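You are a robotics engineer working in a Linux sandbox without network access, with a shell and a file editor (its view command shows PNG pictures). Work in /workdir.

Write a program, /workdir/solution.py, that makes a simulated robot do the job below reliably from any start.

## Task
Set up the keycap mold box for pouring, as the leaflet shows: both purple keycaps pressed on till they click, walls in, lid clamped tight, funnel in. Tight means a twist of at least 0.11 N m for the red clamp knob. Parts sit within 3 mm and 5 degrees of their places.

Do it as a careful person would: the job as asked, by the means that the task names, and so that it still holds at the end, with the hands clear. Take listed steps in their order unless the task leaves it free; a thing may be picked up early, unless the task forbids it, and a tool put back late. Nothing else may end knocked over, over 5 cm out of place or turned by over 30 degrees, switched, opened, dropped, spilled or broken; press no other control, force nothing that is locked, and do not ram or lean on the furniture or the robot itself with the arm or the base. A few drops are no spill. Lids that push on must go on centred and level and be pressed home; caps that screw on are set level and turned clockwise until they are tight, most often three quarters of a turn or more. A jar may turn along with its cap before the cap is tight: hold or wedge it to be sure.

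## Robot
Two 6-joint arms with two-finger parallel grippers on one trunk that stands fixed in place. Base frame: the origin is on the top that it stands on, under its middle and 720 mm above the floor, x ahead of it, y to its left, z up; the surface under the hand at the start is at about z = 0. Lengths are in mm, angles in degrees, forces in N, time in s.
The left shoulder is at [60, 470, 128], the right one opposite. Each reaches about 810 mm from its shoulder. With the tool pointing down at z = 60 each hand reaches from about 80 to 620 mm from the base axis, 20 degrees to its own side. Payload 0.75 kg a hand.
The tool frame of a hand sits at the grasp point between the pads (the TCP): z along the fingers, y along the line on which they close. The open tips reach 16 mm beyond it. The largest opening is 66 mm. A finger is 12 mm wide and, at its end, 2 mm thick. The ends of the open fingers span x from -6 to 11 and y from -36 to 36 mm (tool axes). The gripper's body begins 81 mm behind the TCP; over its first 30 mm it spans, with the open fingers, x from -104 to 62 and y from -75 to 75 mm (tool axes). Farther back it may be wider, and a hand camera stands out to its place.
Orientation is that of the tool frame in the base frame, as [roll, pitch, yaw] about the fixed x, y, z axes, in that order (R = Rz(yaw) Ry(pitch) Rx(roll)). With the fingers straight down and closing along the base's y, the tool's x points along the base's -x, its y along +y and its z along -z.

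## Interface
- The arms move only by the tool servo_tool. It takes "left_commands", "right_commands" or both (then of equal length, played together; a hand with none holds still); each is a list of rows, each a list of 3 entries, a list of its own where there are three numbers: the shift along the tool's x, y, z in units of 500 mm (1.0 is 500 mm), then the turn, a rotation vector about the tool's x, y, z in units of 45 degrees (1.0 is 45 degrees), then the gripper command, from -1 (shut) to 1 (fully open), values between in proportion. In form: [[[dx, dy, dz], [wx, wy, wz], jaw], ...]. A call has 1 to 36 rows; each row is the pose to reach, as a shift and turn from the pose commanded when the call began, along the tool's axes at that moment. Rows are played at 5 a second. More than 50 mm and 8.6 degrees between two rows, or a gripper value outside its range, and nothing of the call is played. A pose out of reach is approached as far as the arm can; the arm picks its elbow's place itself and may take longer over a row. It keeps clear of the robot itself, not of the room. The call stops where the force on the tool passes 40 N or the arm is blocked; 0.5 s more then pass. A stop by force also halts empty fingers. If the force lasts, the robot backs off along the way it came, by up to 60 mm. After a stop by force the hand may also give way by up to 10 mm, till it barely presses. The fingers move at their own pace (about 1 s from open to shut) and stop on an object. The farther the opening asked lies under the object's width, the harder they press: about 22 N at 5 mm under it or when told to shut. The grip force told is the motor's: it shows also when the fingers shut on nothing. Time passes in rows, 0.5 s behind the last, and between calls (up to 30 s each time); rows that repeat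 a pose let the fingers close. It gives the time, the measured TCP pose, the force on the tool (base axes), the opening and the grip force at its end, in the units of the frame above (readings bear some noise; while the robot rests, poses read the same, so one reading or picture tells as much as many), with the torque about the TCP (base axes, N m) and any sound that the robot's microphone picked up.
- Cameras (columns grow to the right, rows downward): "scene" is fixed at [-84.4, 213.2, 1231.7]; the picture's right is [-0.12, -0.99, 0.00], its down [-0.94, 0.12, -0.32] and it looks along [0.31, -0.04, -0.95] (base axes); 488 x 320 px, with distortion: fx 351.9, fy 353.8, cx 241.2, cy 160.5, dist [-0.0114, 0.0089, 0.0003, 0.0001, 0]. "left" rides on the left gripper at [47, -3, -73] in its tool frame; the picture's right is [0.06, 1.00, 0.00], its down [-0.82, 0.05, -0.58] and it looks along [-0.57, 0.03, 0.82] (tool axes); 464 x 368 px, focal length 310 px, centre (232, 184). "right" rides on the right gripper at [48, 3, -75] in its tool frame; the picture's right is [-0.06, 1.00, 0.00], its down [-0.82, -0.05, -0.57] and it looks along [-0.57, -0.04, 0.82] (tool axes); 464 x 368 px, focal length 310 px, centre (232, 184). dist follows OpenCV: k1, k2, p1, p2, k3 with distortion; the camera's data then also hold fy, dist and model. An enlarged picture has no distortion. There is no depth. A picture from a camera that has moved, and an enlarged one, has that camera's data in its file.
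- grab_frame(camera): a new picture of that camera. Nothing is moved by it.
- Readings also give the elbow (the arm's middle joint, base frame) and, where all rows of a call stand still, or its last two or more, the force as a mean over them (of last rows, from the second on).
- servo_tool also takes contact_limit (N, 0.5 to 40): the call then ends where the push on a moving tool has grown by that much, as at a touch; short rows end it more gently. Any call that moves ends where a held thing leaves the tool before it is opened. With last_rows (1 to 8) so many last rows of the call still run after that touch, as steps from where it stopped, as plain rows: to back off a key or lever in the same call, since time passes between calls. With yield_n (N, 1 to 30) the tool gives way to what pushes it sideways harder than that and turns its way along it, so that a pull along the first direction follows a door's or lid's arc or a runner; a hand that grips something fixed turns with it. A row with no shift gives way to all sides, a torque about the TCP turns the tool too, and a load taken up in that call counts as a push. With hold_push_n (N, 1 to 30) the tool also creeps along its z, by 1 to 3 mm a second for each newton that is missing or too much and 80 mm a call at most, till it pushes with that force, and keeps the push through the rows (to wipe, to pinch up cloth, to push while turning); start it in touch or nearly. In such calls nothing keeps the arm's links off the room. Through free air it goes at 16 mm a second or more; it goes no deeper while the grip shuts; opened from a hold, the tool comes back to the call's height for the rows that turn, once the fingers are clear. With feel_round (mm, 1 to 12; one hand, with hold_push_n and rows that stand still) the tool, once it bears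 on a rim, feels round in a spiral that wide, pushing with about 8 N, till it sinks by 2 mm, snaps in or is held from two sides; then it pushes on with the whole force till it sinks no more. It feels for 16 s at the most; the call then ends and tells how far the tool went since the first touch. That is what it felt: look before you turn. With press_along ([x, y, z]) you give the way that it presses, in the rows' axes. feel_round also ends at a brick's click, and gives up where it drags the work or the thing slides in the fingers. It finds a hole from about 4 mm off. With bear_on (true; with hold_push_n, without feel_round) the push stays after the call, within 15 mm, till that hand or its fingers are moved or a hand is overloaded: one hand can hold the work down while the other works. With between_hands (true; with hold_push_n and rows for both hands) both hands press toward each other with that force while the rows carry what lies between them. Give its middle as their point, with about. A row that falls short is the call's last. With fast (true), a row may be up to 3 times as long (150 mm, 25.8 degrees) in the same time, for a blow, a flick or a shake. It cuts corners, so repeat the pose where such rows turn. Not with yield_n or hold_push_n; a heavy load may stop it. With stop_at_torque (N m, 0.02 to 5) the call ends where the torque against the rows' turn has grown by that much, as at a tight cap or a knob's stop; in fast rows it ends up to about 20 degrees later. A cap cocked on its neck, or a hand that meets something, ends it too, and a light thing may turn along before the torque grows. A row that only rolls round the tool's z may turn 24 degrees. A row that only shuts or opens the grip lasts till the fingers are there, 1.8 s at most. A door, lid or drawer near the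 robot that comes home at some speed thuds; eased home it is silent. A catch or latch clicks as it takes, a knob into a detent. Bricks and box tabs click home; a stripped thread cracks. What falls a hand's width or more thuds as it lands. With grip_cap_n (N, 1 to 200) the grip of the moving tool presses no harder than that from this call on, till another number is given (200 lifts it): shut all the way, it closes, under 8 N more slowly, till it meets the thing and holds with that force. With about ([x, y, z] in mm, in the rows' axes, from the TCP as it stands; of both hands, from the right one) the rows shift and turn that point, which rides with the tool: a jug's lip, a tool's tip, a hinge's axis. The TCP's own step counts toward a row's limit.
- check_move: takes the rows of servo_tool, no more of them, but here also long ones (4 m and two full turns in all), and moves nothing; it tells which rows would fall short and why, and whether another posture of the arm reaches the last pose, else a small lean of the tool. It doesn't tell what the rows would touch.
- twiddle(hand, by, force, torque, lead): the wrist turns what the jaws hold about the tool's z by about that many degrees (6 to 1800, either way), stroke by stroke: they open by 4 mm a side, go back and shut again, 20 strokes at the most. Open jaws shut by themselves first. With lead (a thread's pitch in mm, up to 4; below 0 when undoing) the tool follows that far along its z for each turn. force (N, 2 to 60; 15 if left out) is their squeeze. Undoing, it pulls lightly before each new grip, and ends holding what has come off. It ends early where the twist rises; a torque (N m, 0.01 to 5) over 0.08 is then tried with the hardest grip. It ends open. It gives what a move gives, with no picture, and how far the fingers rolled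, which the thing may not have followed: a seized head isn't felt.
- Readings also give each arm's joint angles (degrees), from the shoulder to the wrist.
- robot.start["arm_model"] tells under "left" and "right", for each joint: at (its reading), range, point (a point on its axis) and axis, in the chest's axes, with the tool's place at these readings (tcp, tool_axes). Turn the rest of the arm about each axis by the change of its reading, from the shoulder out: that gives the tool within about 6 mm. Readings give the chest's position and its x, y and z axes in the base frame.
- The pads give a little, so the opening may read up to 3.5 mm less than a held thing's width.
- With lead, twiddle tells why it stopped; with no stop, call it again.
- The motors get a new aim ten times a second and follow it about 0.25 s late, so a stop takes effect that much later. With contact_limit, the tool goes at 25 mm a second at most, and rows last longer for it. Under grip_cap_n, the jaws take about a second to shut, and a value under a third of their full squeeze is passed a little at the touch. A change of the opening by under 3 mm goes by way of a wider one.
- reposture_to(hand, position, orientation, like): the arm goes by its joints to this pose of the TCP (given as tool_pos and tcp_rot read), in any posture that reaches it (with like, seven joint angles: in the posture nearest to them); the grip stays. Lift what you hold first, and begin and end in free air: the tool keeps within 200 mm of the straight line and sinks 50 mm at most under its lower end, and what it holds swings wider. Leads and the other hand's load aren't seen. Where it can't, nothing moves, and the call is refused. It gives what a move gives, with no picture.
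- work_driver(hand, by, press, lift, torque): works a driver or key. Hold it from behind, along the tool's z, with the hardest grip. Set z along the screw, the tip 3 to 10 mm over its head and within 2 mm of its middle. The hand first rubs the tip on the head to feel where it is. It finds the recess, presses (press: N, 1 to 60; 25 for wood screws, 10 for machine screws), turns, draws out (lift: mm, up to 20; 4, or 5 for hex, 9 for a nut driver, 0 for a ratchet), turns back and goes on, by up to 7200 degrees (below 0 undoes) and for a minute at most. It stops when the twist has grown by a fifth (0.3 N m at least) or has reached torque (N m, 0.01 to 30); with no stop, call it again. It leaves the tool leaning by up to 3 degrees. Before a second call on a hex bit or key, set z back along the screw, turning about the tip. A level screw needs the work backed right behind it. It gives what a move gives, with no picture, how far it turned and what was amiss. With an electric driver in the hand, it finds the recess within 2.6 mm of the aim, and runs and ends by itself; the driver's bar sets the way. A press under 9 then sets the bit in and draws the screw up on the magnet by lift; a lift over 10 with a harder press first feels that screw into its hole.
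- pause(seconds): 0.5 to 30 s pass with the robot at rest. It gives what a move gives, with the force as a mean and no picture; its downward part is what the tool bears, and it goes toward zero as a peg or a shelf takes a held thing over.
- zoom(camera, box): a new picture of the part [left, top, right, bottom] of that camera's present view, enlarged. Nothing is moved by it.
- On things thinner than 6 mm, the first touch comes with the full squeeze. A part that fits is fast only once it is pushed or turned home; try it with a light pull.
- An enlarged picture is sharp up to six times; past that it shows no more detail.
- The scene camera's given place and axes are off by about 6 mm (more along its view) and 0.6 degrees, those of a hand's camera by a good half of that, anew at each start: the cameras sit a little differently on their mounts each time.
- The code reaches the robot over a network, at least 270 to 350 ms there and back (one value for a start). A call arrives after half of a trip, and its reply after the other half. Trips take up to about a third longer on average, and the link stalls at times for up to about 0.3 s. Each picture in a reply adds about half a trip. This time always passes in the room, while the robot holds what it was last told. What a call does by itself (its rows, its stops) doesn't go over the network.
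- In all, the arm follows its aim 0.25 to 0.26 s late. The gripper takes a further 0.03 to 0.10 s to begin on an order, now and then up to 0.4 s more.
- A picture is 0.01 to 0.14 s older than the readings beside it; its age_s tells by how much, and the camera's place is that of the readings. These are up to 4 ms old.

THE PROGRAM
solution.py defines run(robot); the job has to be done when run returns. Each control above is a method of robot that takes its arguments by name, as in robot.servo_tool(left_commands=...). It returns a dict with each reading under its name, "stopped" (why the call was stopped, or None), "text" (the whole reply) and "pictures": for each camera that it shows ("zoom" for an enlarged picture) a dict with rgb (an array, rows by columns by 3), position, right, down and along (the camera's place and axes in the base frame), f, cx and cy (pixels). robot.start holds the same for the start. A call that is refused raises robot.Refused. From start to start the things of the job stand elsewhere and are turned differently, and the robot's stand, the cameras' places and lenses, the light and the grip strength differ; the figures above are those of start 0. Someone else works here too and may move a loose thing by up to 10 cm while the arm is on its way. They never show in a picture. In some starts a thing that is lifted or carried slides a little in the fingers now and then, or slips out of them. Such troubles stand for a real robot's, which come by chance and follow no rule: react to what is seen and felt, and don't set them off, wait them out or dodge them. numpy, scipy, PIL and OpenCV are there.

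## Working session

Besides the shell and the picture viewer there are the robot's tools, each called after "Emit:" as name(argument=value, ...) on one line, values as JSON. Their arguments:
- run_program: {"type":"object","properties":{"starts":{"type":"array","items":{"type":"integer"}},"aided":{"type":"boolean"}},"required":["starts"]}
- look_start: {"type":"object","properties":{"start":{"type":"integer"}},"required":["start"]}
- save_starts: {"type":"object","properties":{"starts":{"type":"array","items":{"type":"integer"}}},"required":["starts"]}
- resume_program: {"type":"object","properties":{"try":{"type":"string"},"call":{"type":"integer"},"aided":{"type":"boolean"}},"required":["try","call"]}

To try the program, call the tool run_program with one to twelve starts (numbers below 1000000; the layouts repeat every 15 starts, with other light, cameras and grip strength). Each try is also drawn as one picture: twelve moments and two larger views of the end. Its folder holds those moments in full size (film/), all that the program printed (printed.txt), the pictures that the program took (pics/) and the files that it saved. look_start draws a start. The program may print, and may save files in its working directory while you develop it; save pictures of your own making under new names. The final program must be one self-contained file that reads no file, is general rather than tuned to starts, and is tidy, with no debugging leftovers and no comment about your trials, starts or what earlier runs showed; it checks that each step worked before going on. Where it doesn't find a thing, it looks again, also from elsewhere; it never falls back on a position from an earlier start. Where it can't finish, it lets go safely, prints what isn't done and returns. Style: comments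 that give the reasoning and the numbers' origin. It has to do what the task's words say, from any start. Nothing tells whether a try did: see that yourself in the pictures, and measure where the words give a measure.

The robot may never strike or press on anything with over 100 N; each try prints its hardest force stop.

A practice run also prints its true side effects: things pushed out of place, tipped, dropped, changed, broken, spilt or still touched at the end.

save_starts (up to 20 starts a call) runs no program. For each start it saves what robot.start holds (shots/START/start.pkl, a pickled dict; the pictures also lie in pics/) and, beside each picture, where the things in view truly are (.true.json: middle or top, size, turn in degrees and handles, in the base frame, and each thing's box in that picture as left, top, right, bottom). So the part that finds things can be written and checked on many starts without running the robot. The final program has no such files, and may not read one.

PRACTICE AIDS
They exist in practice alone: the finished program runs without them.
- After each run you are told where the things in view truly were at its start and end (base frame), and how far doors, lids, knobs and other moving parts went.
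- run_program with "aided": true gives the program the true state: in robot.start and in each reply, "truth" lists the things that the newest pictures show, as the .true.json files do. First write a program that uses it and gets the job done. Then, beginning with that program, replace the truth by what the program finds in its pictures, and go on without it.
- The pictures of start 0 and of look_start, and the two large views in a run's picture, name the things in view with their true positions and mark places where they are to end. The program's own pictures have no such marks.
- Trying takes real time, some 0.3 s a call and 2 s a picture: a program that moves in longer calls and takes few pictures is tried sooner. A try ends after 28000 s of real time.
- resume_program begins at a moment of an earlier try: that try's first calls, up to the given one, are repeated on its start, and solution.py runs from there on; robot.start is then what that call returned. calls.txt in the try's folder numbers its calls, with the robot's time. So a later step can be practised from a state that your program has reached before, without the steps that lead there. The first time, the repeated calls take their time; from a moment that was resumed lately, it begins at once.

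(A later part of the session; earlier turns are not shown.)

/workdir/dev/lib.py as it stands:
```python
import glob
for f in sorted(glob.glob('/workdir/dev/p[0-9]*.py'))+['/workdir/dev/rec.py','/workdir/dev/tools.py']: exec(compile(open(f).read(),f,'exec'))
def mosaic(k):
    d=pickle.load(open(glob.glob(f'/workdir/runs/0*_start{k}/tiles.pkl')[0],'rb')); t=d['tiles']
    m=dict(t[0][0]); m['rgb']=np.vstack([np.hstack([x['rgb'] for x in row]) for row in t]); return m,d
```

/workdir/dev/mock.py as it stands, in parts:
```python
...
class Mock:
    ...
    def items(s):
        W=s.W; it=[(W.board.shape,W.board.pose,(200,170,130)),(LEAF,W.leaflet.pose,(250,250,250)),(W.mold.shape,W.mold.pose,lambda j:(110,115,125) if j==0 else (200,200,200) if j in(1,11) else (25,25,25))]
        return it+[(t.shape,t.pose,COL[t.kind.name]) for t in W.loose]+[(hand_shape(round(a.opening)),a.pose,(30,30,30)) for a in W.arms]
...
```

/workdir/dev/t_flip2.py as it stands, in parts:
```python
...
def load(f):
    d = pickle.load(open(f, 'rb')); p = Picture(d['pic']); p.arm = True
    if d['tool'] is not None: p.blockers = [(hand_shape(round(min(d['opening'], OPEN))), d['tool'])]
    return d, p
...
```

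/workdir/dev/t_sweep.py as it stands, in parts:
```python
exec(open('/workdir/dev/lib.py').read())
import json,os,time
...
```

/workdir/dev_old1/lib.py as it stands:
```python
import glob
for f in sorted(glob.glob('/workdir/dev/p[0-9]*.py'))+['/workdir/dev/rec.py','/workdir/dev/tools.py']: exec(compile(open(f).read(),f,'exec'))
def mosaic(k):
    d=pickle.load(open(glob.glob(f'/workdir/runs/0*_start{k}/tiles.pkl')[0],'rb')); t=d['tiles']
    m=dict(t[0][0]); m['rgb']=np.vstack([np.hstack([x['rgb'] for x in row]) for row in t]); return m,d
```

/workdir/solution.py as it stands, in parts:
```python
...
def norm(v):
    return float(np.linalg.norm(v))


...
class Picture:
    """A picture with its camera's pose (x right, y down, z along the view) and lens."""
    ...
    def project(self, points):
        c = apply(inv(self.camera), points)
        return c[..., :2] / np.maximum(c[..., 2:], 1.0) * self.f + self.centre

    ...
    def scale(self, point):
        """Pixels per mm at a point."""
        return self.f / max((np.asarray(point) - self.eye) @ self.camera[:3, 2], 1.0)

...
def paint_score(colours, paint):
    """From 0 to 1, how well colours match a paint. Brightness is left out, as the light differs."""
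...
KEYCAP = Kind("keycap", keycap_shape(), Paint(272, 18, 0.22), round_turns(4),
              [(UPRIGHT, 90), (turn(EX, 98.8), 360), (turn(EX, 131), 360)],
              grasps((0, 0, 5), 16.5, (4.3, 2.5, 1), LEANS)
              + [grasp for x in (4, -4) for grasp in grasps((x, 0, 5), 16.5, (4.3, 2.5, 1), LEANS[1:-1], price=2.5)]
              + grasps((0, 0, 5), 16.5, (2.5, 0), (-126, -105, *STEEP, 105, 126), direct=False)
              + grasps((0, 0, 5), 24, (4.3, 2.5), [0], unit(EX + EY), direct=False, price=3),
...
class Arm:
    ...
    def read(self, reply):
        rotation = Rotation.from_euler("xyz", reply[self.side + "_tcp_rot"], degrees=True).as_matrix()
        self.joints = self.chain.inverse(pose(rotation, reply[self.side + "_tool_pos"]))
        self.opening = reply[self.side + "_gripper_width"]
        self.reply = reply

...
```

Emit:
run_program(starts=[6006,7005,7006,7007,7008,7009,7010,7011,7012,7013,7014,7015])

```text
start 6006: the program ran to its end; ended at 1483 s after 838 calls; force stops 0; side effects: none; picture: runs/041_start6006/film.png
truly, at the start (base frame, mm): mold box base middle [107.0, 215.0, 38.0], turned 80.0 degrees; long mold wall middle [288.0, 437.0, 24.0], turned -90.0 degrees; short mold wall middle [289.0, 345.0, 24.0], turned -90.0 degrees; long mold wall middle [233.0, 437.0, 24.0], turned -90.0 degrees; short mold wall middle [234.0, 345.0, 24.0], turned -90.0 degrees; white mold lid middle [269.0, 4.0, 18.0], turned -90.0 degrees; yellow pouring funnel middle [139.0, -122.0, 21.0], turned 113.0 degrees; purple master keycap middle [403.0, 145.0, 8.0], turned 174.0 degrees; red clamp knob middle [309.0, 168.0, 14.0], turned 52.0 degrees; red clamp knob middle [79.0, 40.0, 7.0], turned 134.0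 degrees; teal t-shirt middle [506.0, -289.0, 28.0]; folded purple t-shirt middle [271.0, -281.0, 31.0], turned -89.0 degrees; leaflet middle [475.0, 590.0, 133.0], turned -90.0 degrees; folded purple t-shirt middle [264.0, -276.0, 10.0], turned -91.0 degrees; orange t-shirt middle [258.0, 669.0, 28.0]; mold box kit board middle [229.0, 207.0, 11.0], turned -90.0 degrees
truly, at the end (base frame, mm): mold box base middle [100.0, 208.0, 37.0], turned 79.0 degrees; long mold wall middle [76.0, 213.0, 33.0], turned -101.0 degrees; white mold lid middle [97.0, 208.0, 55.0], turned -101.0 degrees; yellow pouring funnel middle [95.0, 208.0, 67.0], turned -156.0 degrees; red clamp knob middle [84.0, 142.0, 65.0], turned 124.0 degrees; red clamp knob middle [110.0, 276.0, 65.0], turned 157.0 degrees; orange t-shirt middle [258.0, 669.0, 28.0]; leaflet middle [475.0, 590.0, 133.0], turned -90.0 degrees; folded purple t-shirt middle [271.0, -281.0, 31.0], turned -89.0 degrees
Trying again, as the left arm was stopped on its way (stopped in row 14 (left hand): the held thing left the tool; the commanded pose is now the measured one).
Trying again, as the keycap doesn't lie as it seemed.
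The mold box is ready for pouring. Its knobs held 0.32 and 0.25 N m, as read.

start 7005: the program ran to its end; ended at 1461 s after 811 calls; force stops 0; side effects: none; picture: runs/041_start7005/film.png
truly, at the start (base frame, mm): mold box base middle [189.0, 39.0, 40.0], turned 103.0 degrees; long mold wall middle [328.0, 364.0, 24.0], turned -90.0 degrees; short mold wall middle [328.0, 272.0, 24.0], turned -90.0 degrees; long mold wall middle [273.0, 364.0, 24.0], turned -90.0 degrees; short mold wall middle [273.0, 272.0, 24.0], turned -90.0 degrees; white mold lid middle [309.0, -69.0, 18.0], turned -90.0 degrees; yellow pouring funnel middle [233.0, -150.0, 28.0], turned -22.0 degrees; purple master keycap middle [399.0, 240.0, 8.0], turned -17.0 degrees; red clamp knob middle [357.0, 109.0, 14.0], turned -110.0 degrees; purple master keycap middle [348.0, 203.0, 15.0], turned -97.0 degrees; red clamp knob middle [150.0, 225.0, 11.0], turned 136.0 degrees; folded purple t-shirt middle [321.0, -331.0, 31.0], turned -89.0 degrees; folded purple t-shirt middle [314.0, -326.0, 10.0], turned -91.0 degrees; teal t-shirt middle [556.0, -339.0, 28.0]; mold box kit board middle [268.0, 134.0, 11.0], turned -90.0 degrees; leaflet middle [534.0, 548.0, 133.0], turned -85.0 degrees
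truly, at the end (base frame, mm): mold box base middle [189.0, 46.0, 40.0], turned 98.0 degrees; long mold wall middle [165.0, 43.0, 38.0], turned -81.0 degrees; white mold lid middle [190.0, 47.0, 58.0], turned -82.0 degrees; yellow pouring funnel middle [190.0, 48.0, 70.0], turned -7.0 degrees; purple master keycap middle [191.0, 31.0, 33.0], turned -82.0 degrees; red clamp knob middle [179.0, 113.0, 68.0], turned -98.0 degrees; red clamp knob middle [199.0, -21.0, 67.0], turned -65.0 degrees; orange t-shirt middle [308.0, 619.0, 28.0]; folded purple t-shirt middle [321.0, -331.0, 31.0], turned -89.0 degrees; leaflet middle [534.0, 548.0, 133.0], turned -85.0 degrees; folded purple t-shirt middle [314.0, -326.0, 10.0], turned -91.0 degrees
The mold box is ready for pouring. Its knobs held 0.28 and 0.26 N m, as read.

start 7006: the program ran to its end; ended at 1324 s after 731 calls; force stops 0; side effects: none; picture: runs/041_start7006/film.png
truly, at the start (base frame, mm): mold box base middle [243.0, 150.0, 40.0], turned 82.0 degrees; long mold wall middle [332.0, 374.0, 24.0], turned -90.0 degrees; short mold wall middle [332.0, 282.0, 24.0], turned -90.0 degrees; long mold wall middle [277.0, 374.0, 24.0], turned -90.0 degrees; short mold wall middle [277.0, 282.0, 24.0], turned -90.0 degrees; white mold lid middle [312.0, -58.0, 18.0], turned -90.0 degrees; yellow pouring funnel middle [359.0, 99.0, 28.0], turned -73.0 degrees; purple master keycap middle [360.0, 344.0, 15.0], turned 130.0 degrees; red clamp knob middle [176.0, 26.0, 14.0], turned -153.0 degrees; purple master keycap middle [433.0, 190.0, 8.0], turned -163.0 degrees; red clamp knob middle [340.0, 217.0, 14.0], turned -128.0 degrees; folded purple t-shirt middle [321.0, -331.0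, 31.0], turned -89.0 degrees; folded purple t-shirt middle [314.0, -326.0, 10.0], turned -91.0 degrees; teal t-shirt middle [556.0, -339.0, 28.0]; leaflet middle [523.0, 465.0, 133.0], turned -89.0 degrees; mold box kit board middle [272.0, 144.0, 11.0], turned -90.0 degrees
truly, at the end (base frame, mm): mold box base middle [243.0, 150.0, 40.0], turned 81.0 degrees; long mold wall middle [267.0, 146.0, 38.0], turned -99.0 degrees; long mold wall middle [219.0, 154.0, 38.0], turned -99.0 degrees; white mold lid middle [242.0, 150.0, 58.0], turned -99.0 degrees; yellow pouring funnel middle [243.0, 149.0, 70.0], turned 53.0 degrees; purple master keycap middle [241.0, 135.0, 33.0], turned 171.0 degrees; red clamp knob middle [233.0, 83.0, 68.0], turned -129.0 degrees; red clamp knob middle [254.0, 217.0, 67.0], turned 101.0 degrees; orange t-shirt middle [308.0, 619.0, 28.0]; folded purple t-shirt middle [321.0, -331.0, 31.0], turned -89.0 degrees; leaflet middle [523.0, 465.0, 133.0], turned -89.0 degrees; folded purple t-shirt middle [314.0, -326.0, 10.0], turned -91.0 degrees
The mold box is ready for pouring. Its knobs held 0.29 and 0.32 N m, as read.

start 7007: the program ran to its end; ended at 1272 s after 746 calls; force stops 0; side effects: none; picture: runs/041_start7007/film.png
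truly, at the start (base frame, mm): mold box base middle [275.0, 140.0, 40.0], turned -90.0 degrees; long mold wall middle [335.0, 370.0, 24.0], turned -90.0 degrees; short mold wall middle [335.0, 278.0, 24.0], turned -90.0 degrees; long mold wall middle [280.0, 370.0, 24.0], turned -90.0 degrees; short mold wall middle [280.0, 278.0, 24.0], turned -90.0 degrees; white mold lid middle [315.0, -63.0, 18.0], turned -90.0 degrees; yellow pouring funnel middle [116.0, 79.0, 14.0], turned -75.0 degrees; purple master keycap middle [120.0, 260.0, 8.0], turned -90.0 degrees; red clamp knob middle [233.0, 256.0, 14.0], turned -43.0 degrees; purple master keycap middle [467.0, 204.0, 8.0], turned -54.0 degrees; red clamp knob middle [400.0, 177.0, 7.0], turned -163.0 degrees; folded purple t-shirt middle [321.0, -331.0, 31.0], turned -89.0 degrees; folded purple t-shirt middle [314.0, -326.0, 10.0], turned -91.0 degrees; teal t-shirt middle [556.0, -339.0, 28.0]; leaflet middle [525.0, 540.0, 133.0], turned -90.0 degrees; mold box kit board middle [275.0, 140.0, 11.0], turned -90.0 degrees
truly, at the end (base frame, mm): mold box base middle [284.0, 139.0, 40.0], turned -92.0 degrees; long mold wall middle [260.0, 140.0, 38.0], turned -92.0 degrees; white mold lid middle [285.0, 139.0, 58.0], turned -92.0 degrees; yellow pouring funnel middle [286.0, 138.0, 70.0], turned 132.0 degrees; red clamp knob middle [286.0, 207.0, 68.0], turned 2.0 degrees; red clamp knob middle [282.0, 71.0, 68.0], turned 31.0 degrees; orange t-shirt middle [308.0, 619.0, 28.0]; leaflet middle [525.0, 540.0, 133.0], turned -90.0 degrees; folded purple t-shirt middle [321.0, -331.0, 31.0], turned -89.0 degrees; folded purple t-shirt middle [314.0, -326.0, 10.0], turned -91.0 degrees
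The mold box is ready for pouring. Its knobs held 0.32 and 0.23 N m, as read.

start 7008: the program ran to its end; ended at 1429 s after 829 calls; force stops 0; side effects: none; picture: runs/041_start7008/film.png
truly, at the start (base frame, mm): mold box base middle [201.0, -51.0, 38.0], turned 0.0 degrees; long mold wall middle [360.0, 233.0, 24.0], turned -90.0 degrees; short mold wall middle [360.0, 141.0, 24.0], turned -90.0 degrees; long mold wall middle [305.0, 233.0, 24.0], turned -90.0 degrees; short mold wall middle [305.0, 141.0, 24.0], turned -90.0 degrees; white mold lid middle [338.0, -200.0, 18.0], turned -90.0 degrees; yellow pouring funnel middle [148.0, -154.0, 14.0], turned -151.0 degrees; purple master keycap middle [267.0, 339.0, 8.0], turned -65.0 degrees; red clamp knob middle [397.0, -256.0, 14.0], turned 112.0 degrees; purple master keycap middle [159.0, 247.0, 8.0], turned -22.0 degrees; red clamp knob middle [96.0, 25.0, 7.0], turned -104.0 degrees; mold box kit board middle [299.0, 3.0, 11.0], turned -90.0 degrees; folded purple t-shirt middle [320.0, -431.0, 31.0], turned -89.0 degrees; folded purple t-shirt middle [314.0, -426.0, 10.0], turned -91.0 degrees; leaflet middle [528.0, 409.0, 133.0], turned -91.0 degrees; teal t-shirt middle [556.0, -439.0, 28.0]
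truly, at the end (base frame, mm): mold box base middle [195.0, -58.0, 38.0], turned -10.0 degrees; long mold wall middle [191.0, -81.0, 36.0], turned 170.0 degrees; short mold wall middle [238.0, -66.0, 37.0], turned -100.0 degrees; long mold wall middle [199.0, -34.0, 36.0], turned 170.0 degrees; short mold wall middle [152.0, -50.0, 35.0], turned -100.0 degrees; white mold lid middle [194.0, -57.0, 56.0], turned 170.0 degrees; yellow pouring funnel middle [194.0, -57.0, 68.0], turned -100.0 degrees; purple master keycap middle [210.0, -60.0, 31.0], turned -10.0 degrees; red clamp knob middle [261.0, -70.0, 68.0], turned 40.0 degrees; purple master keycap middle [181.0, -55.0, 31.0], turned 80.0 degrees; red clamp knob middle [128.0, -46.0, 64.0], turned -4.0 degrees; orange t-shirt middle [308.0, 518.0, 28.0]; folded purple t-shirt middle [320.0, -431.0, 31.0], turned -89.0 degrees; folded purple t-shirt middle [314.0, -426.0, 10.0], turned -91.0 degrees
Trying again, as the long wall doesn't lie as it seemed.
The mold box is ready for pouring. Its knobs held 0.24 and 0.36 N m, as read.

start 7009: the program ran to its end; ended at 1279 s after 741 calls; force stops 0; side effects: none; picture: runs/041_start7009/film.png
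truly, at the start (base frame, mm): mold box base middle [307.0, 119.0, 40.0], turned 6.0 degrees; long mold wall middle [335.0, 370.0, 24.0], turned -90.0 degrees; short mold wall middle [335.0, 278.0, 24.0], turned -90.0 degrees; long mold wall middle [280.0, 370.0, 24.0], turned -90.0 degrees; short mold wall middle [280.0, 278.0, 24.0], turned -90.0 degrees; white mold lid middle [315.0, -63.0, 18.0], turned -90.0 degrees; yellow pouring funnel middle [151.0, 148.0, 21.0], turned -165.0 degrees; purple master keycap middle [91.0, 279.0, 8.0], turned -53.0 degrees; red clamp knob middle [167.0, -133.0, 14.0], turned 115.0 degrees; purple master keycap middle [363.0, 225.0, 15.0], turned 83.0 degrees; red clamp knob middle [460.0, 179.0, 7.0], turned -177.0 degrees; folded purple t-shirt middle [321.0, -331.0, 31.0], turned -89.0 degrees; folded purple t-shirt middle [314.0, -326.0, 10.0], turned -91.0 degrees; teal t-shirt middle [556.0, -339.0, 28.0]; leaflet middle [549.0, 447.0, 133.0], turned -88.0 degrees; orange t-shirt middle [308.0, 619.0, 28.0]
truly, at the end (base frame, mm): mold box base middle [306.0, 116.0, 40.0], turned 5.0 degrees; white mold lid middle [306.0, 117.0, 58.0], turned 5.0 degrees; yellow pouring funnel middle [306.0, 116.0, 70.0], turned 169.0 degrees; red clamp knob middle [238.0, 110.0, 68.0], turned -172.0 degrees; red clamp knob middle [374.0, 122.0, 67.0], turned 126.0 degrees; orange t-shirt middle [308.0, 619.0, 28.0]; folded purple t-shirt middle [321.0, -331.0, 31.0], turned -89.0 degrees; folded purple t-shirt middle [314.0, -326.0, 10.0], turned -91.0 degrees
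Trying again, as the keycap isn't where it was.
The mold box is ready for pouring. Its knobs held 0.33 and 0.26 N m, as read.

start 7010: the program ran to its end; ended at 1436 s after 776 calls; force stops 0; side effects: none; picture: runs/041_start7010/film.png
truly, at the start (base frame, mm): mold box base middle [142.0, 171.0, 37.0], turned -98.0 degrees; long mold wall middle [335.0, 370.0, 24.0], turned -90.0 degrees; short mold wall middle [335.0, 278.0, 24.0], turned -90.0 degrees; long mold wall middle [280.0, 370.0, 24.0], turned -90.0 degrees; short mold wall middle [280.0, 278.0, 24.0], turned -90.0 degrees; white mold lid middle [315.0, -62.0, 18.0], turned -90.0 degrees; yellow pouring funnel middle [263.0, 152.0, 28.0], turned -152.0 degrees; purple master keycap middle [178.0, 450.0, 11.0], turned 83.0 degrees; red clamp knob middle [248.0, 262.0, 14.0], turned -68.0 degrees; purple master keycap middle [183.0, 504.0, 8.0], turned 135.0 degrees; red clamp knob middle [396.0, 162.0, 9.0], turned 47.0 degrees; folded purple t-shirt middle [321.0, -331.0, 31.0], turned -89.0 degrees; folded purple t-shirt middle [314.0, -326.0, 10.0], turned -91.0 degrees; leaflet middle [540.0, 496.0, 133.0], turned -87.0 degrees; teal t-shirt middle [556.0, -339.0, 28.0]; orange t-shirt middle [308.0, 619.0, 28.0]
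truly, at the end (base frame, mm): mold box base middle [137.0, 167.0, 37.0], turned -100.0 degrees; long mold wall middle [113.0, 171.0, 33.0], turned 80.0 degrees; white mold lid middle [134.0, 166.0, 55.0], turned -100.0 degrees; yellow pouring funnel middle [134.0, 165.0, 67.0], turned -135.0 degrees; red clamp knob middle [146.0, 234.0, 65.0], turned 108.0 degrees; red clamp knob middle [123.0, 100.0, 64.0], turned 101.0 degrees; orange t-shirt middle [308.0, 618.0, 28.0]; folded purple t-shirt middle [321.0, -331.0, 31.0], turned -89.0 degrees; folded purple t-shirt middle [314.0, -326.0, 10.0], turned -91.0 degrees; leaflet middle [540.0, 496.0, 133.0], turned -87.0 degrees
The mold box is ready for pouring. Its knobs held 0.22 and 0.23 N m, as read.

start 7011: the program ran to its end; ended at 1349 s after 740 calls; force stops 0; side effects: none; picture: runs/041_start7011/film.png
truly, at the start (base frame, mm): mold box base middle [107.0, 215.0, 38.0], turned 80.0 degrees; long mold wall middle [288.0, 437.0, 24.0], turned -90.0 degrees; short mold wall middle [289.0, 345.0, 24.0], turned -90.0 degrees; long mold wall middle [233.0, 437.0, 24.0], turned -90.0 degrees; short mold wall middle [234.0, 345.0, 24.0], turned -90.0 degrees; white mold lid middle [269.0, 4.0, 18.0], turned -90.0 degrees; yellow pouring funnel middle [139.0, -122.0, 21.0], turned 113.0 degrees; purple master keycap middle [403.0, 145.0, 8.0], turned 174.0 degrees; red clamp knob middle [309.0, 168.0, 14.0], turned 52.0 degrees; purple master keycap middle [320.0, 467.0, 15.0], turned 103.0 degrees; red clamp knob middle [79.0, 40.0, 7.0], turned 134.0 degrees; teal t-shirt middle [506.0, -289.0, 28.0]; folded purple t-shirt middle [271.0, -281.0, 31.0], turned -89.0 degrees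; folded purple t-shirt middle [264.0, -276.0, 10.0], turned -91.0 degrees; mold box kit board middle [229.0, 207.0, 11.0], turned -90.0 degrees; leaflet middle [475.0, 590.0, 133.0], turned -90.0 degrees
truly, at the end (base frame, mm): mold box base middle [99.0, 210.0, 37.0], turned 80.0 degrees; white mold lid middle [97.0, 210.0, 55.0], turned -100.0 degrees; yellow pouring funnel middle [95.0, 210.0, 67.0], turned 159.0 degrees; red clamp knob middle [85.0, 144.0, 65.0], turned 133.0 degrees; red clamp knob middle [108.0, 278.0, 65.0], turned 136.0 degrees; orange t-shirt middle [258.0, 669.0, 28.0]; leaflet middle [475.0, 590.0, 133.0], turned -90.0 degrees; folded purple t-shirt middle [271.0, -281.0, 31.0], turned -89.0 degrees
The mold box is ready for pouring. Its knobs held 0.29 and 0.24 N m, as read.

start 7012: the program ran to its end; ended at 1346 s after 749 calls; force stops 0; side effects: none; picture: runs/041_start7012/film.png
truly, at the start (base frame, mm): mold box base middle [224.0, 79.0, 39.0], turned 14.0 degrees; long mold wall middle [329.0, 345.0, 24.0], turned -87.0 degrees; short mold wall middle [333.0, 254.0, 24.0], turned -87.0 degrees; long mold wall middle [274.0, 343.0, 24.0], turned -87.0 degrees; short mold wall middle [278.0, 251.0, 24.0], turned -87.0 degrees; white mold lid middle [328.0, -88.0, 18.0], turned -87.0 degrees; yellow pouring funnel middle [209.0, -113.0, 21.0], turned -179.0 degrees; purple master keycap middle [275.0, 412.0, 15.0], turned 20.0 degrees; red clamp knob middle [235.0, 216.0, 14.0], turned -177.0 degrees; purple master keycap middle [300.0, 457.0, 8.0], turned -30.0 degrees; red clamp knob middle [363.0, 54.0, 14.0], turned -26.0 degrees; mold box kit board middle [279.0, 113.0, 11.0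], turned -87.0 degrees; leaflet middle [553.0, 437.0, 133.0], turned -84.0 degrees; orange t-shirt middle [308.0, 619.0, 28.0]; folded purple t-shirt middle [321.0, -331.0, 31.0], turned -89.0 degrees; folded purple t-shirt middle [314.0, -326.0, 10.0], turned -91.0 degrees
truly, at the end (base frame, mm): mold box base middle [223.0, 76.0, 39.0], turned 12.0 degrees; long mold wall middle [218.0, 100.0, 37.0], turned -168.0 degrees; white mold lid middle [222.0, 77.0, 57.0], turned 12.0 degrees; yellow pouring funnel middle [223.0, 77.0, 69.0], turned -140.0 degrees; red clamp knob middle [289.0, 91.0, 68.0], turned 117.0 degrees; purple master keycap middle [208.0, 73.0, 32.0], turned 12.0 degrees; red clamp knob middle [156.0, 62.0, 66.0], turned -11.0 degrees; orange t-shirt middle [308.0, 619.0, 28.0]; folded purple t-shirt middle [321.0, -331.0, 31.0], turned -89.0 degrees; folded purple t-shirt middle [314.0, -326.0, 10.0], turned -91.0 degrees
The mold box is ready for pouring. Its knobs held 0.37 and 0.35 N m, as read.

start 7013: the program ran to its end; ended at 1376 s after 779 calls; force stops 0; side effects: none; picture: runs/041_start7013/film.png
truly, at the start (base frame, mm): mold box base middle [160.0, 141.0, 38.0], turned 170.0 degrees; long mold wall middle [335.0, 370.0, 24.0], turned -90.0 degrees; short mold wall middle [335.0, 278.0, 24.0], turned -90.0 degrees; long mold wall middle [280.0, 370.0, 24.0], turned -90.0 degrees; short mold wall middle [280.0, 278.0, 24.0], turned -90.0 degrees; white mold lid middle [315.0, -62.0, 18.0], turned -90.0 degrees; yellow pouring funnel middle [378.0, 145.0, 28.0], turned 22.0 degrees; purple master keycap middle [232.0, 264.0, 15.0], turned -76.0 degrees; red clamp knob middle [169.0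, -24.0, 14.0], turned 85.0 degrees; purple master keycap middle [175.0, 423.0, 15.0], turned 80.0 degrees; red clamp knob middle [206.0, -183.0, 7.0], turned -28.0 degrees; folded purple t-shirt middle [321.0, -331.0, 31.0], turned -89.0 degrees; folded purple t-shirt middle [314.0, -326.0, 10.0], turned -91.0 degrees; teal t-shirt middle [556.0, -339.0, 28.0]; mold box kit board middle [275.0, 140.0, 11.0], turned -90.0 degrees; leaflet middle [528.0, 534.0, 133.0], turned -91.0 degrees
truly, at the end (base frame, mm): mold box base middle [156.0, 143.0, 38.0], turned 157.0 degrees; long mold wall middle [165.0, 165.0, 36.0], turned 157.0 degrees; white mold lid middle [154.0, 142.0, 55.0], turned -22.0 degrees; yellow pouring funnel middle [154.0, 142.0, 67.0], turned 17.0 degrees; red clamp knob middle [218.0, 117.0, 69.0], turned 162.0 degrees; red clamp knob middle [92.0, 169.0, 62.0], turned -115.0 degrees; orange t-shirt middle [308.0, 619.0, 28.0]; leaflet middle [528.0, 534.0, 133.0], turned -91.0 degrees; folded purple t-shirt middle [321.0, -331.0, 31.0], turned -89.0 degrees; folded purple t-shirt middle [314.0, -326.0, 10.0], turned -91.0 degrees
Trying again, as the left arm was stopped on its way (stopped in row 5 (left hand): the held thing left the tool; the commanded pose is now the measured one).
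Trying again, as the funnel isn't where it was.
The mold box is ready for pouring. Its knobs held 0.26 and 0.25 N m, as read.

start 7014: the program ran to its end; ended at 1404 s after 814 calls; force stops 0; side effects: none; picture: runs/041_start7014/film.png
truly, at the start (base frame, mm): mold box base middle [284.0, 123.0, 40.0], turned -91.0 degrees; long mold wall middle [349.0, 352.0, 24.0], turned -91.0 degrees; short mold wall middle [347.0, 260.0, 24.0], turned -91.0 degrees; long mold wall middle [294.0, 353.0, 24.0], turned -91.0 degrees; short mold wall middle [292.0, 261.0, 24.0], turned -91.0 degrees; white mold lid middle [320.0, -80.0, 18.0], turned -91.0 degrees; yellow pouring funnel middle [200.0, 57.0, 28.0], turned 6.0 degrees; purple master keycap middle [358.0, 58.0, 15.0], turned -162.0 degrees; red clamp knob middle [117.0, 24.0, 7.0], turned -51.0 degrees; purple master keycap middle [396.0, 413.0, 15.0], turned 155.0 degrees; red clamp knob middle [263.0, -65.0, 14.0], turned 24.0 degrees; mold box kit board middle [284.0, 123.0, 11.0], turned -91.0 degrees; folded purple t-shirt middle [320.0, -331.0, 31.0], turned -89.0 degrees; folded purple t-shirt middle [314.0, -326.0, 10.0], turned -91.0 degrees; leaflet middle [537.0, 526.0, 133.0], turned -87.0 degrees; orange t-shirt middle [308.0, 618.0, 28.0]
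truly, at the end (base frame, mm): mold box base middle [284.0, 114.0, 40.0], turned -90.0 degrees; long mold wall middle [261.0, 114.0, 38.0], turned 90.0 degrees; white mold lid middle [285.0, 113.0, 58.0], turned -90.0 degrees; yellow pouring funnel middle [286.0, 114.0, 70.0], turned 109.0 degrees; red clamp knob middle [285.0, 46.0, 68.0], turned 161.0 degrees; purple master keycap middle [284.0, 99.0, 33.0], turned 1.0 degrees; red clamp knob middle [284.0, 182.0, 68.0], turned 123.0 degrees; orange t-shirt middle [308.0, 618.0, 28.0]; folded purple t-shirt middle [320.0, -331.0, 31.0], turned -89.0 degrees; leaflet middle [537.0, 526.0, 133.0], turned -87.0 degrees; folded purple t-shirt middle [314.0, -326.0, 10.0], turned -91.0 degrees
The mold box is ready for pouring. Its knobs held 0.28 and 0.22 N m, as read.

start 7015: the program ran to its end; ended at 1528 s after 837 calls; force stops 0; side effects: none; picture: runs/041_start7015/film.png
truly, at the start (base frame, mm): mold box base middle [159.0, 1.0, 38.0], turned -5.0 degrees; long mold wall middle [335.0, 370.0, 24.0], turned -90.0 degrees; short mold wall middle [335.0, 278.0, 24.0], turned -90.0 degrees; long mold wall middle [280.0, 370.0, 24.0], turned -90.0 degrees; short mold wall middle [280.0, 278.0, 24.0], turned -90.0 degrees; white mold lid middle [315.0, -63.0, 18.0], turned -90.0 degrees; yellow pouring funnel middle [382.0, 160.0, 28.0], turned -169.0 degrees; purple master keycap middle [180.0, 174.0, 15.0], turned 155.0 degrees; red clamp knob middle [127.0, -127.0, 7.0], turned -75.0 degrees; purple master keycap middle [67.0, 277.0, 8.0], turned 180.0 degrees; red clamp knob middle [242.0, -179.0, 7.0], turned 166.0 degrees; mold box kit board middle [275.0, 140.0,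 11.0], turned -90.0 degrees; folded purple t-shirt middle [320.0, -331.0, 31.0], turned -89.0 degrees; folded purple t-shirt middle [314.0, -326.0, 10.0], turned -91.0 degrees; leaflet middle [559.0, 438.0, 133.0], turned -84.0 degrees
truly, at the end (base frame, mm): mold box base middle [182.0, -4.0, 38.0], turned 2.0 degrees; long mold wall middle [181.0, 20.0, 36.0], turned -179.0 degrees; long mold wall middle [182.0, -28.0, 36.0], turned -178.0 degrees; white mold lid middle [181.0, -3.0, 56.0], turned -178.0 degrees; yellow pouring funnel middle [181.0, -3.0, 68.0], turned 156.0 degrees; red clamp knob middle [249.0, -2.0, 68.0], turned 77.0 degrees; red clamp knob middle [114.0, -6.0, 65.0], turned 148.0 degrees; orange t-shirt middle [308.0, 618.0, 28.0]; folded purple t-shirt middle [320.0, -331.0, 31.0], turned -89.0 degrees; folded purple t-shirt middle [314.0, -326.0, 10.0], turned -91.0 degrees
Trying again, as the long wall doesn't lie as it seemed.
The mold box is ready for pouring. Its knobs held 0.39 and 0.21 N m, as read.
```

```bash
cd /workdir; cmp solution.py runs/041_start7015/solution.py && echo same; ls runs/041_start7015/film; python3 - <<'E'
import cv2,glob,os,numpy as np
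S=[6006]+list(range(7005,7016))
ims=[]
for k in S:
    fs=sorted(glob.glob(f'runs/041_start{k}/pics/*.png'),key=lambda f:int(os.path.basename(f).split('_')[0]))
    im=cv2.resize(cv2.imread(fs[-1]),(400,317)); cv2.putText(im,f'{k} {os.path.basename(fs[-1])}',(4,308),0,.6,(0,255,255),2); ims.append(im)
cv2.imwrite('pics/ends041.png',np.vstack([np.hstack(ims[i:i+4]) for i in range(0,12,4)]))
E
grep -niE "trial|earlier run|start [0-9]|debug|todo" solution.py; grep -n "print(" solution.py; grep -il "left the tool" runs/041_*/printed.txt; grep -nv "^[0-9]* [0-9.]* s [a-z_]*$" runs/041_start7013/calls.txt | head; cat runs/041_start7013/printed.txt
```

```text
same
00_0s.png
01_50s.png
02_100s.png
03_146s.png
04_234s.png
05_363s.png
06_554s.png
07_720s.png
08_896s.png
09_1049s.png
10_1292s.png
11_1528s.png
2315:                    print(f"Trying again, as {reason}.")
2350:        print("The mold box is ready for pouring. Its knobs held {:.2f} and {:.2f} N m, as read.".format(*job.twists))
2352:        print(f"Stopped, as {trouble}. Not done:", ", ".join(name for name, _ in steps))
2356:        print(f"The arms are not drawn back, as {trouble}.")
runs/041_start6006/printed.txt
runs/041_start7013/printed.txt
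Trying again, as the left arm was stopped on its way (stopped in row 5 (left hand): the held thing left the tool; the commanded pose is now the measured one).
Trying again, as the funnel isn't where it was.
The mold box is ready for pouring. Its knobs held 0.26 and 0.25 N m, as read.
```

View /workdir/pics/ends041.png

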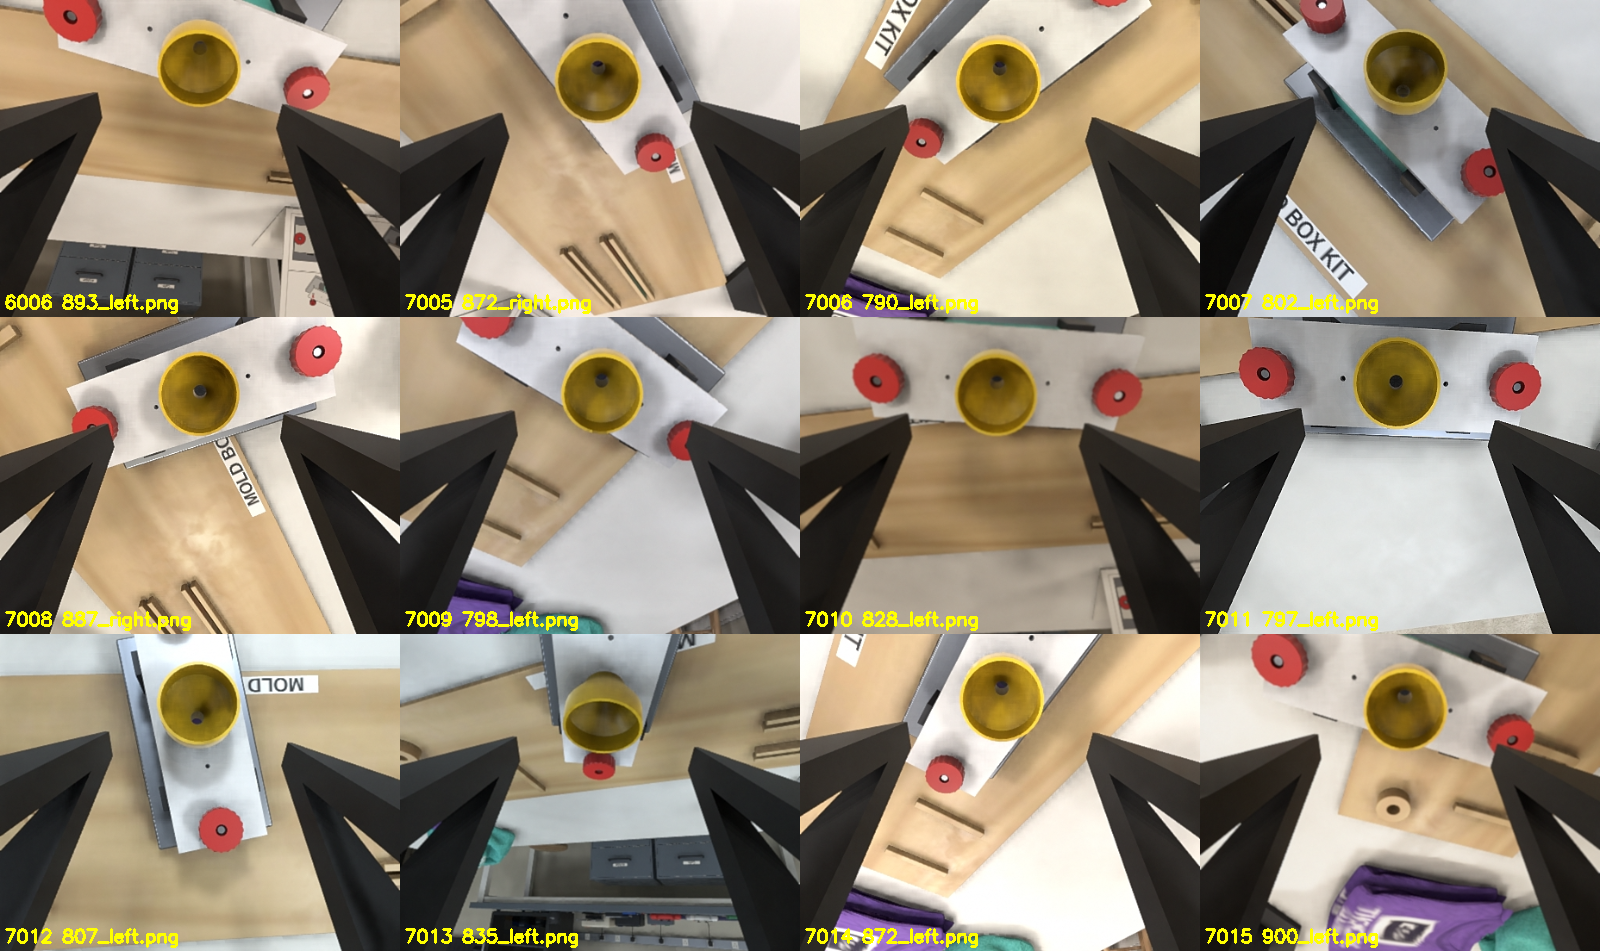

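View /workdir/runs/041_start7013/film.png

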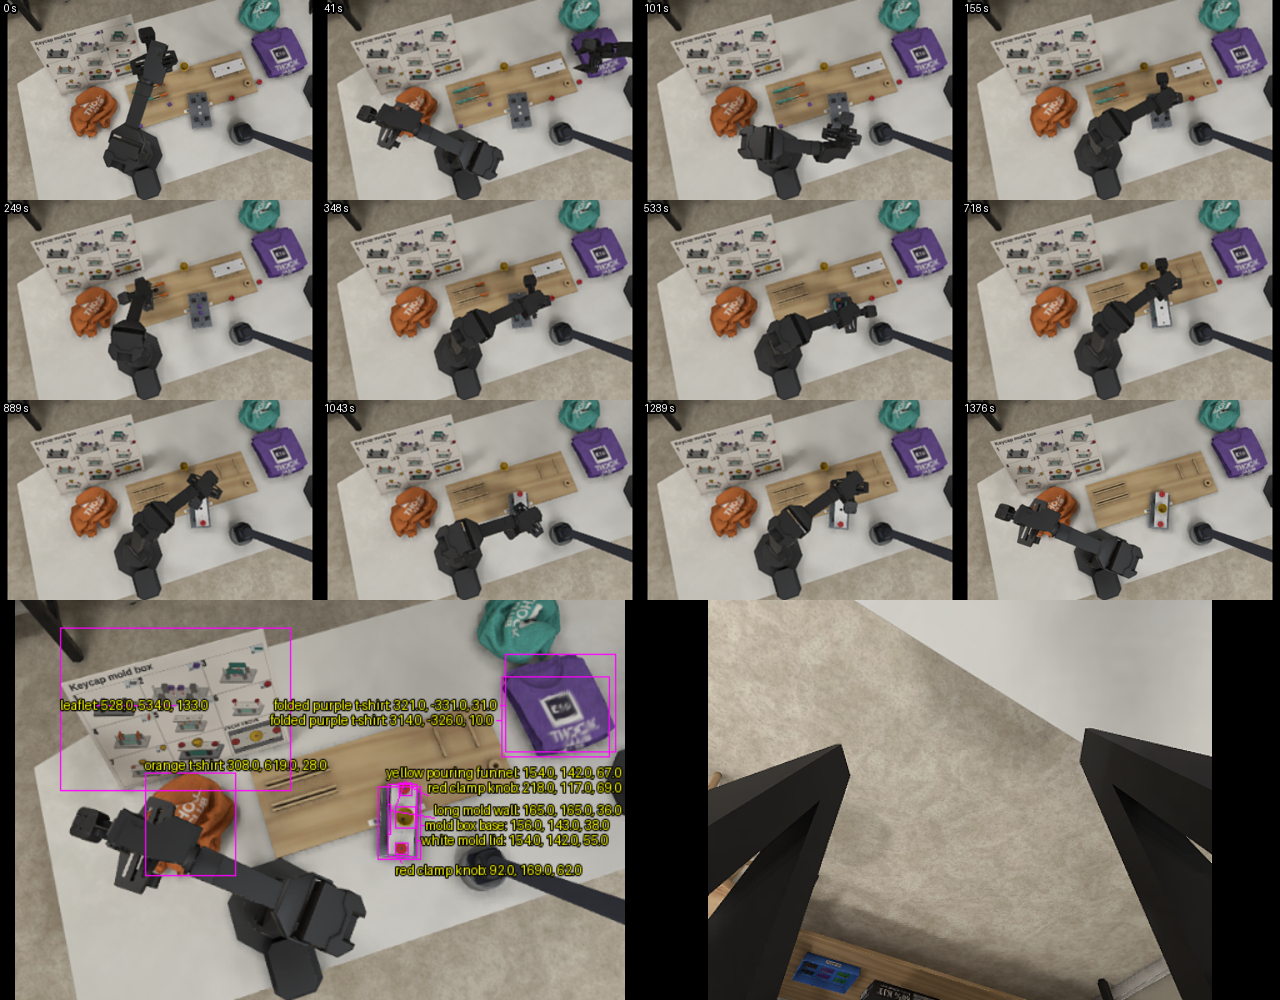

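```bash
cd /workdir; cat > dev/t_inside.py <<'E'
exec(open('/workdir/dev/lib.py').read())
import json,os
M={6006:(103,211),7005:(189,42),7006:(243,150),7007:(279,140),7008:(198,-54),7009:(306,117),7010:(140,169),7011:(103,212),7012:(223,77),7013:(158,142),7014:(284,118),7015:(168,0)}
ims=[]
for k,m in M.items():
    fs=sorted(glob.glob(f'runs/041_start{k}/pics/*.png'),key=lambda f:int(os.path.basename(f).split('_')[0]))
    pick=None
    for f in fs:
        if 'scene' in f: continue
        d=json.load(open(f[:-4]+'.json'))
        if norm(np.array(d['position'])-(*m,30))>330: continue
        d['rgb']=cv2.imread(f)[:,:,::-1].copy(); P=Picture(d); c=P.project(np.array([*m,30.])); s=P.scale((*m,30))
        if not (40<c[0]<P.size[0]-40 and 15<c[1]<P.size[1]-40): continue
        r=int(45*s); w=P.smooth[max(int(c[1])-r,0):int(c[1])+r,max(int(c[0])-r,0):int(c[0])+r]
        if (paint_score(w,KEYCAP.paint)>.5).sum()/s**2>330: pick=f,c,s
    f,c,s=pick; im=cv2.imread(f); z=400/(170*s)
    im=cv2.warpAffine(im,np.array([[z,0,200-z*c[0]],[0,z,158-z*c[1]]]),(400,317),flags=cv2.INTER_CUBIC); cv2.putText(im,f'{k} {os.path.basename(f)}',(4,308),0,.6,(0,255,255),2); ims.append(im)
cv2.imwrite('pics/inside041.png',np.vstack([np.hstack(ims[i:i+4]) for i in range(0,12,4)]))
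E
python3 dev/t_inside.py; cmp solution.py dev/final_v4.txt && echo unchanged
```

```text
unchanged
```

View /workdir/pics/inside041.png

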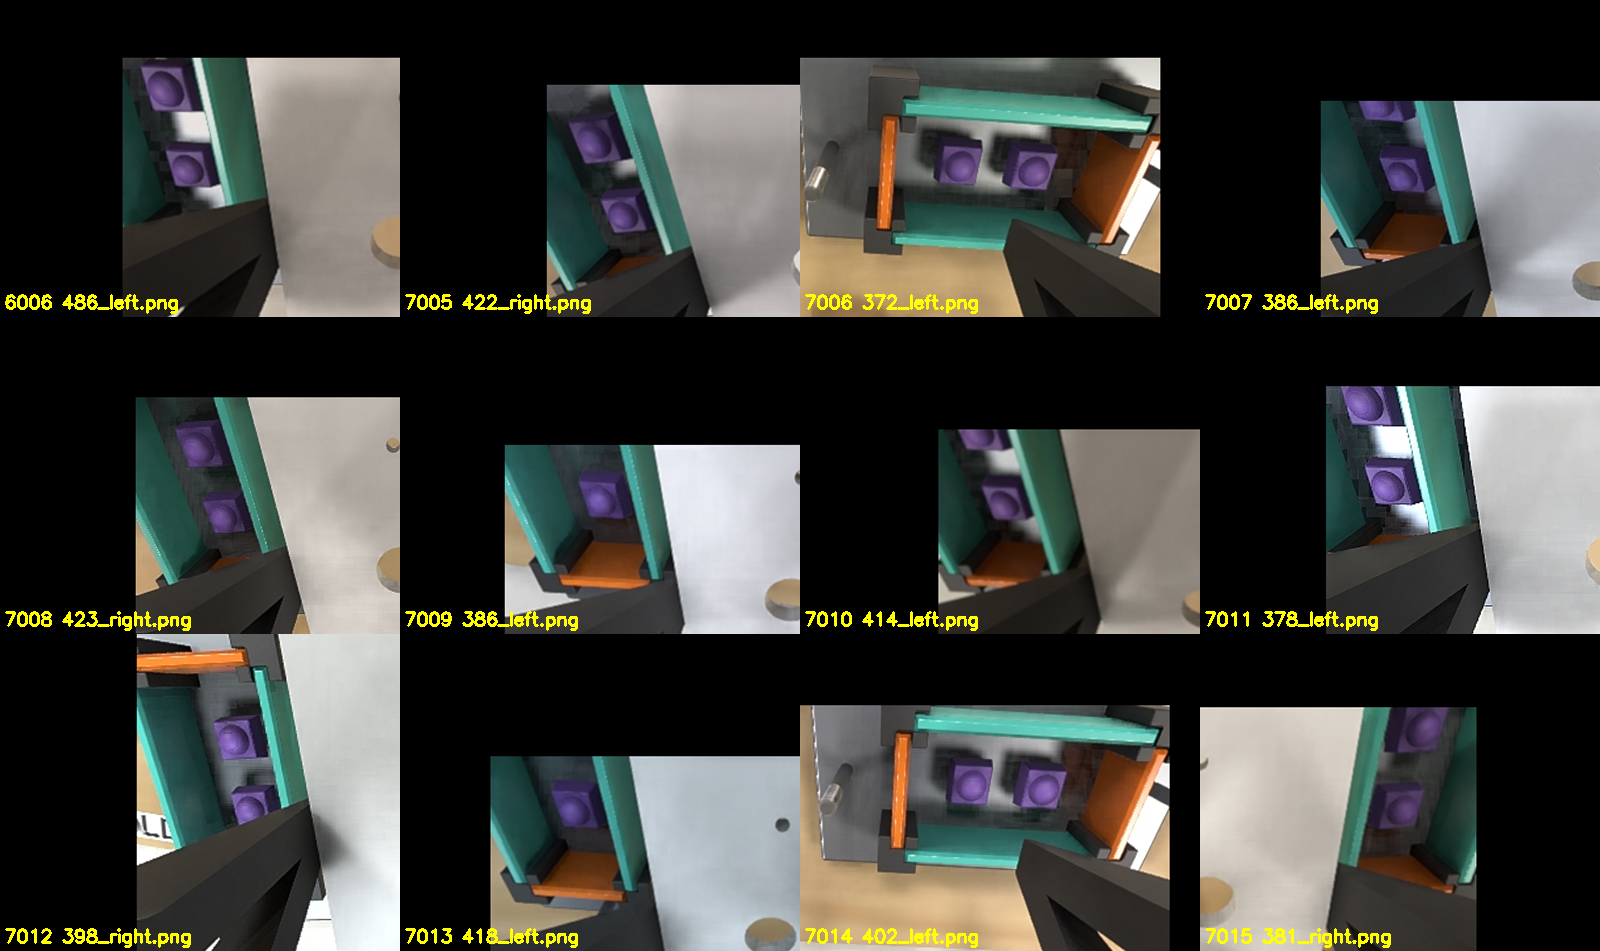

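```bash
cd /workdir; sed -i 's/40<c\[0\]<P.size\[0\]-40 and 15<c\[1\]/150<c[0]<P.size[0]-150 and 45<c[1]/' dev/t_inside.py; python3 dev/t_inside.py; cmp solution.py runs/041_start7015/solution.py && echo unchanged
```

```text
unchanged
```

View /workdir/pics/inside041.png

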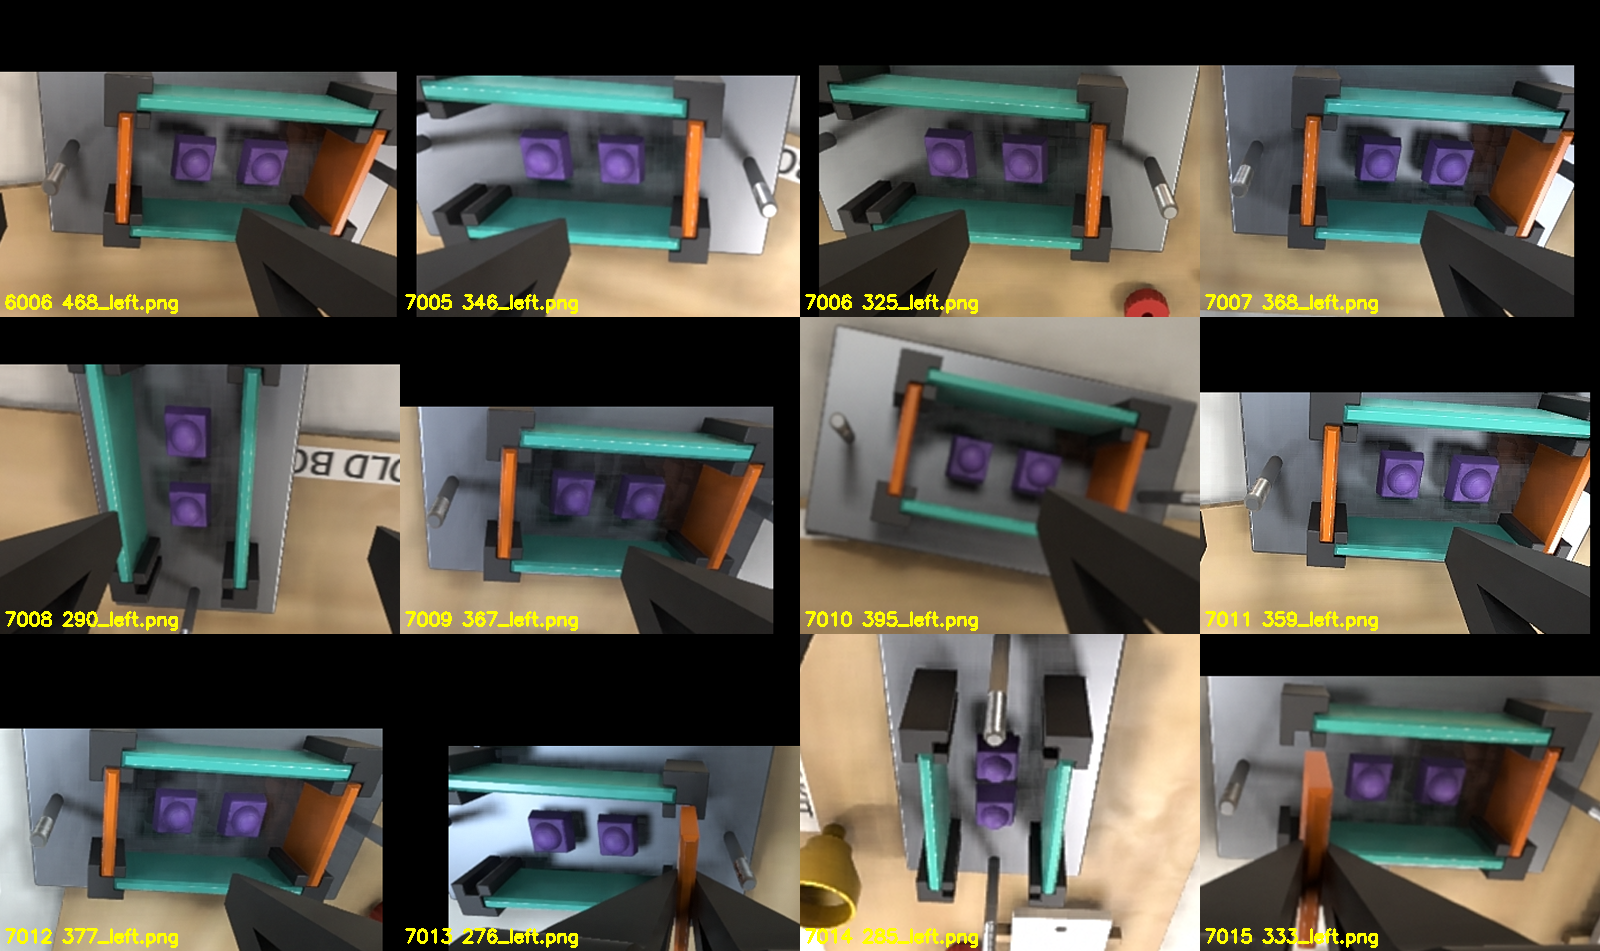

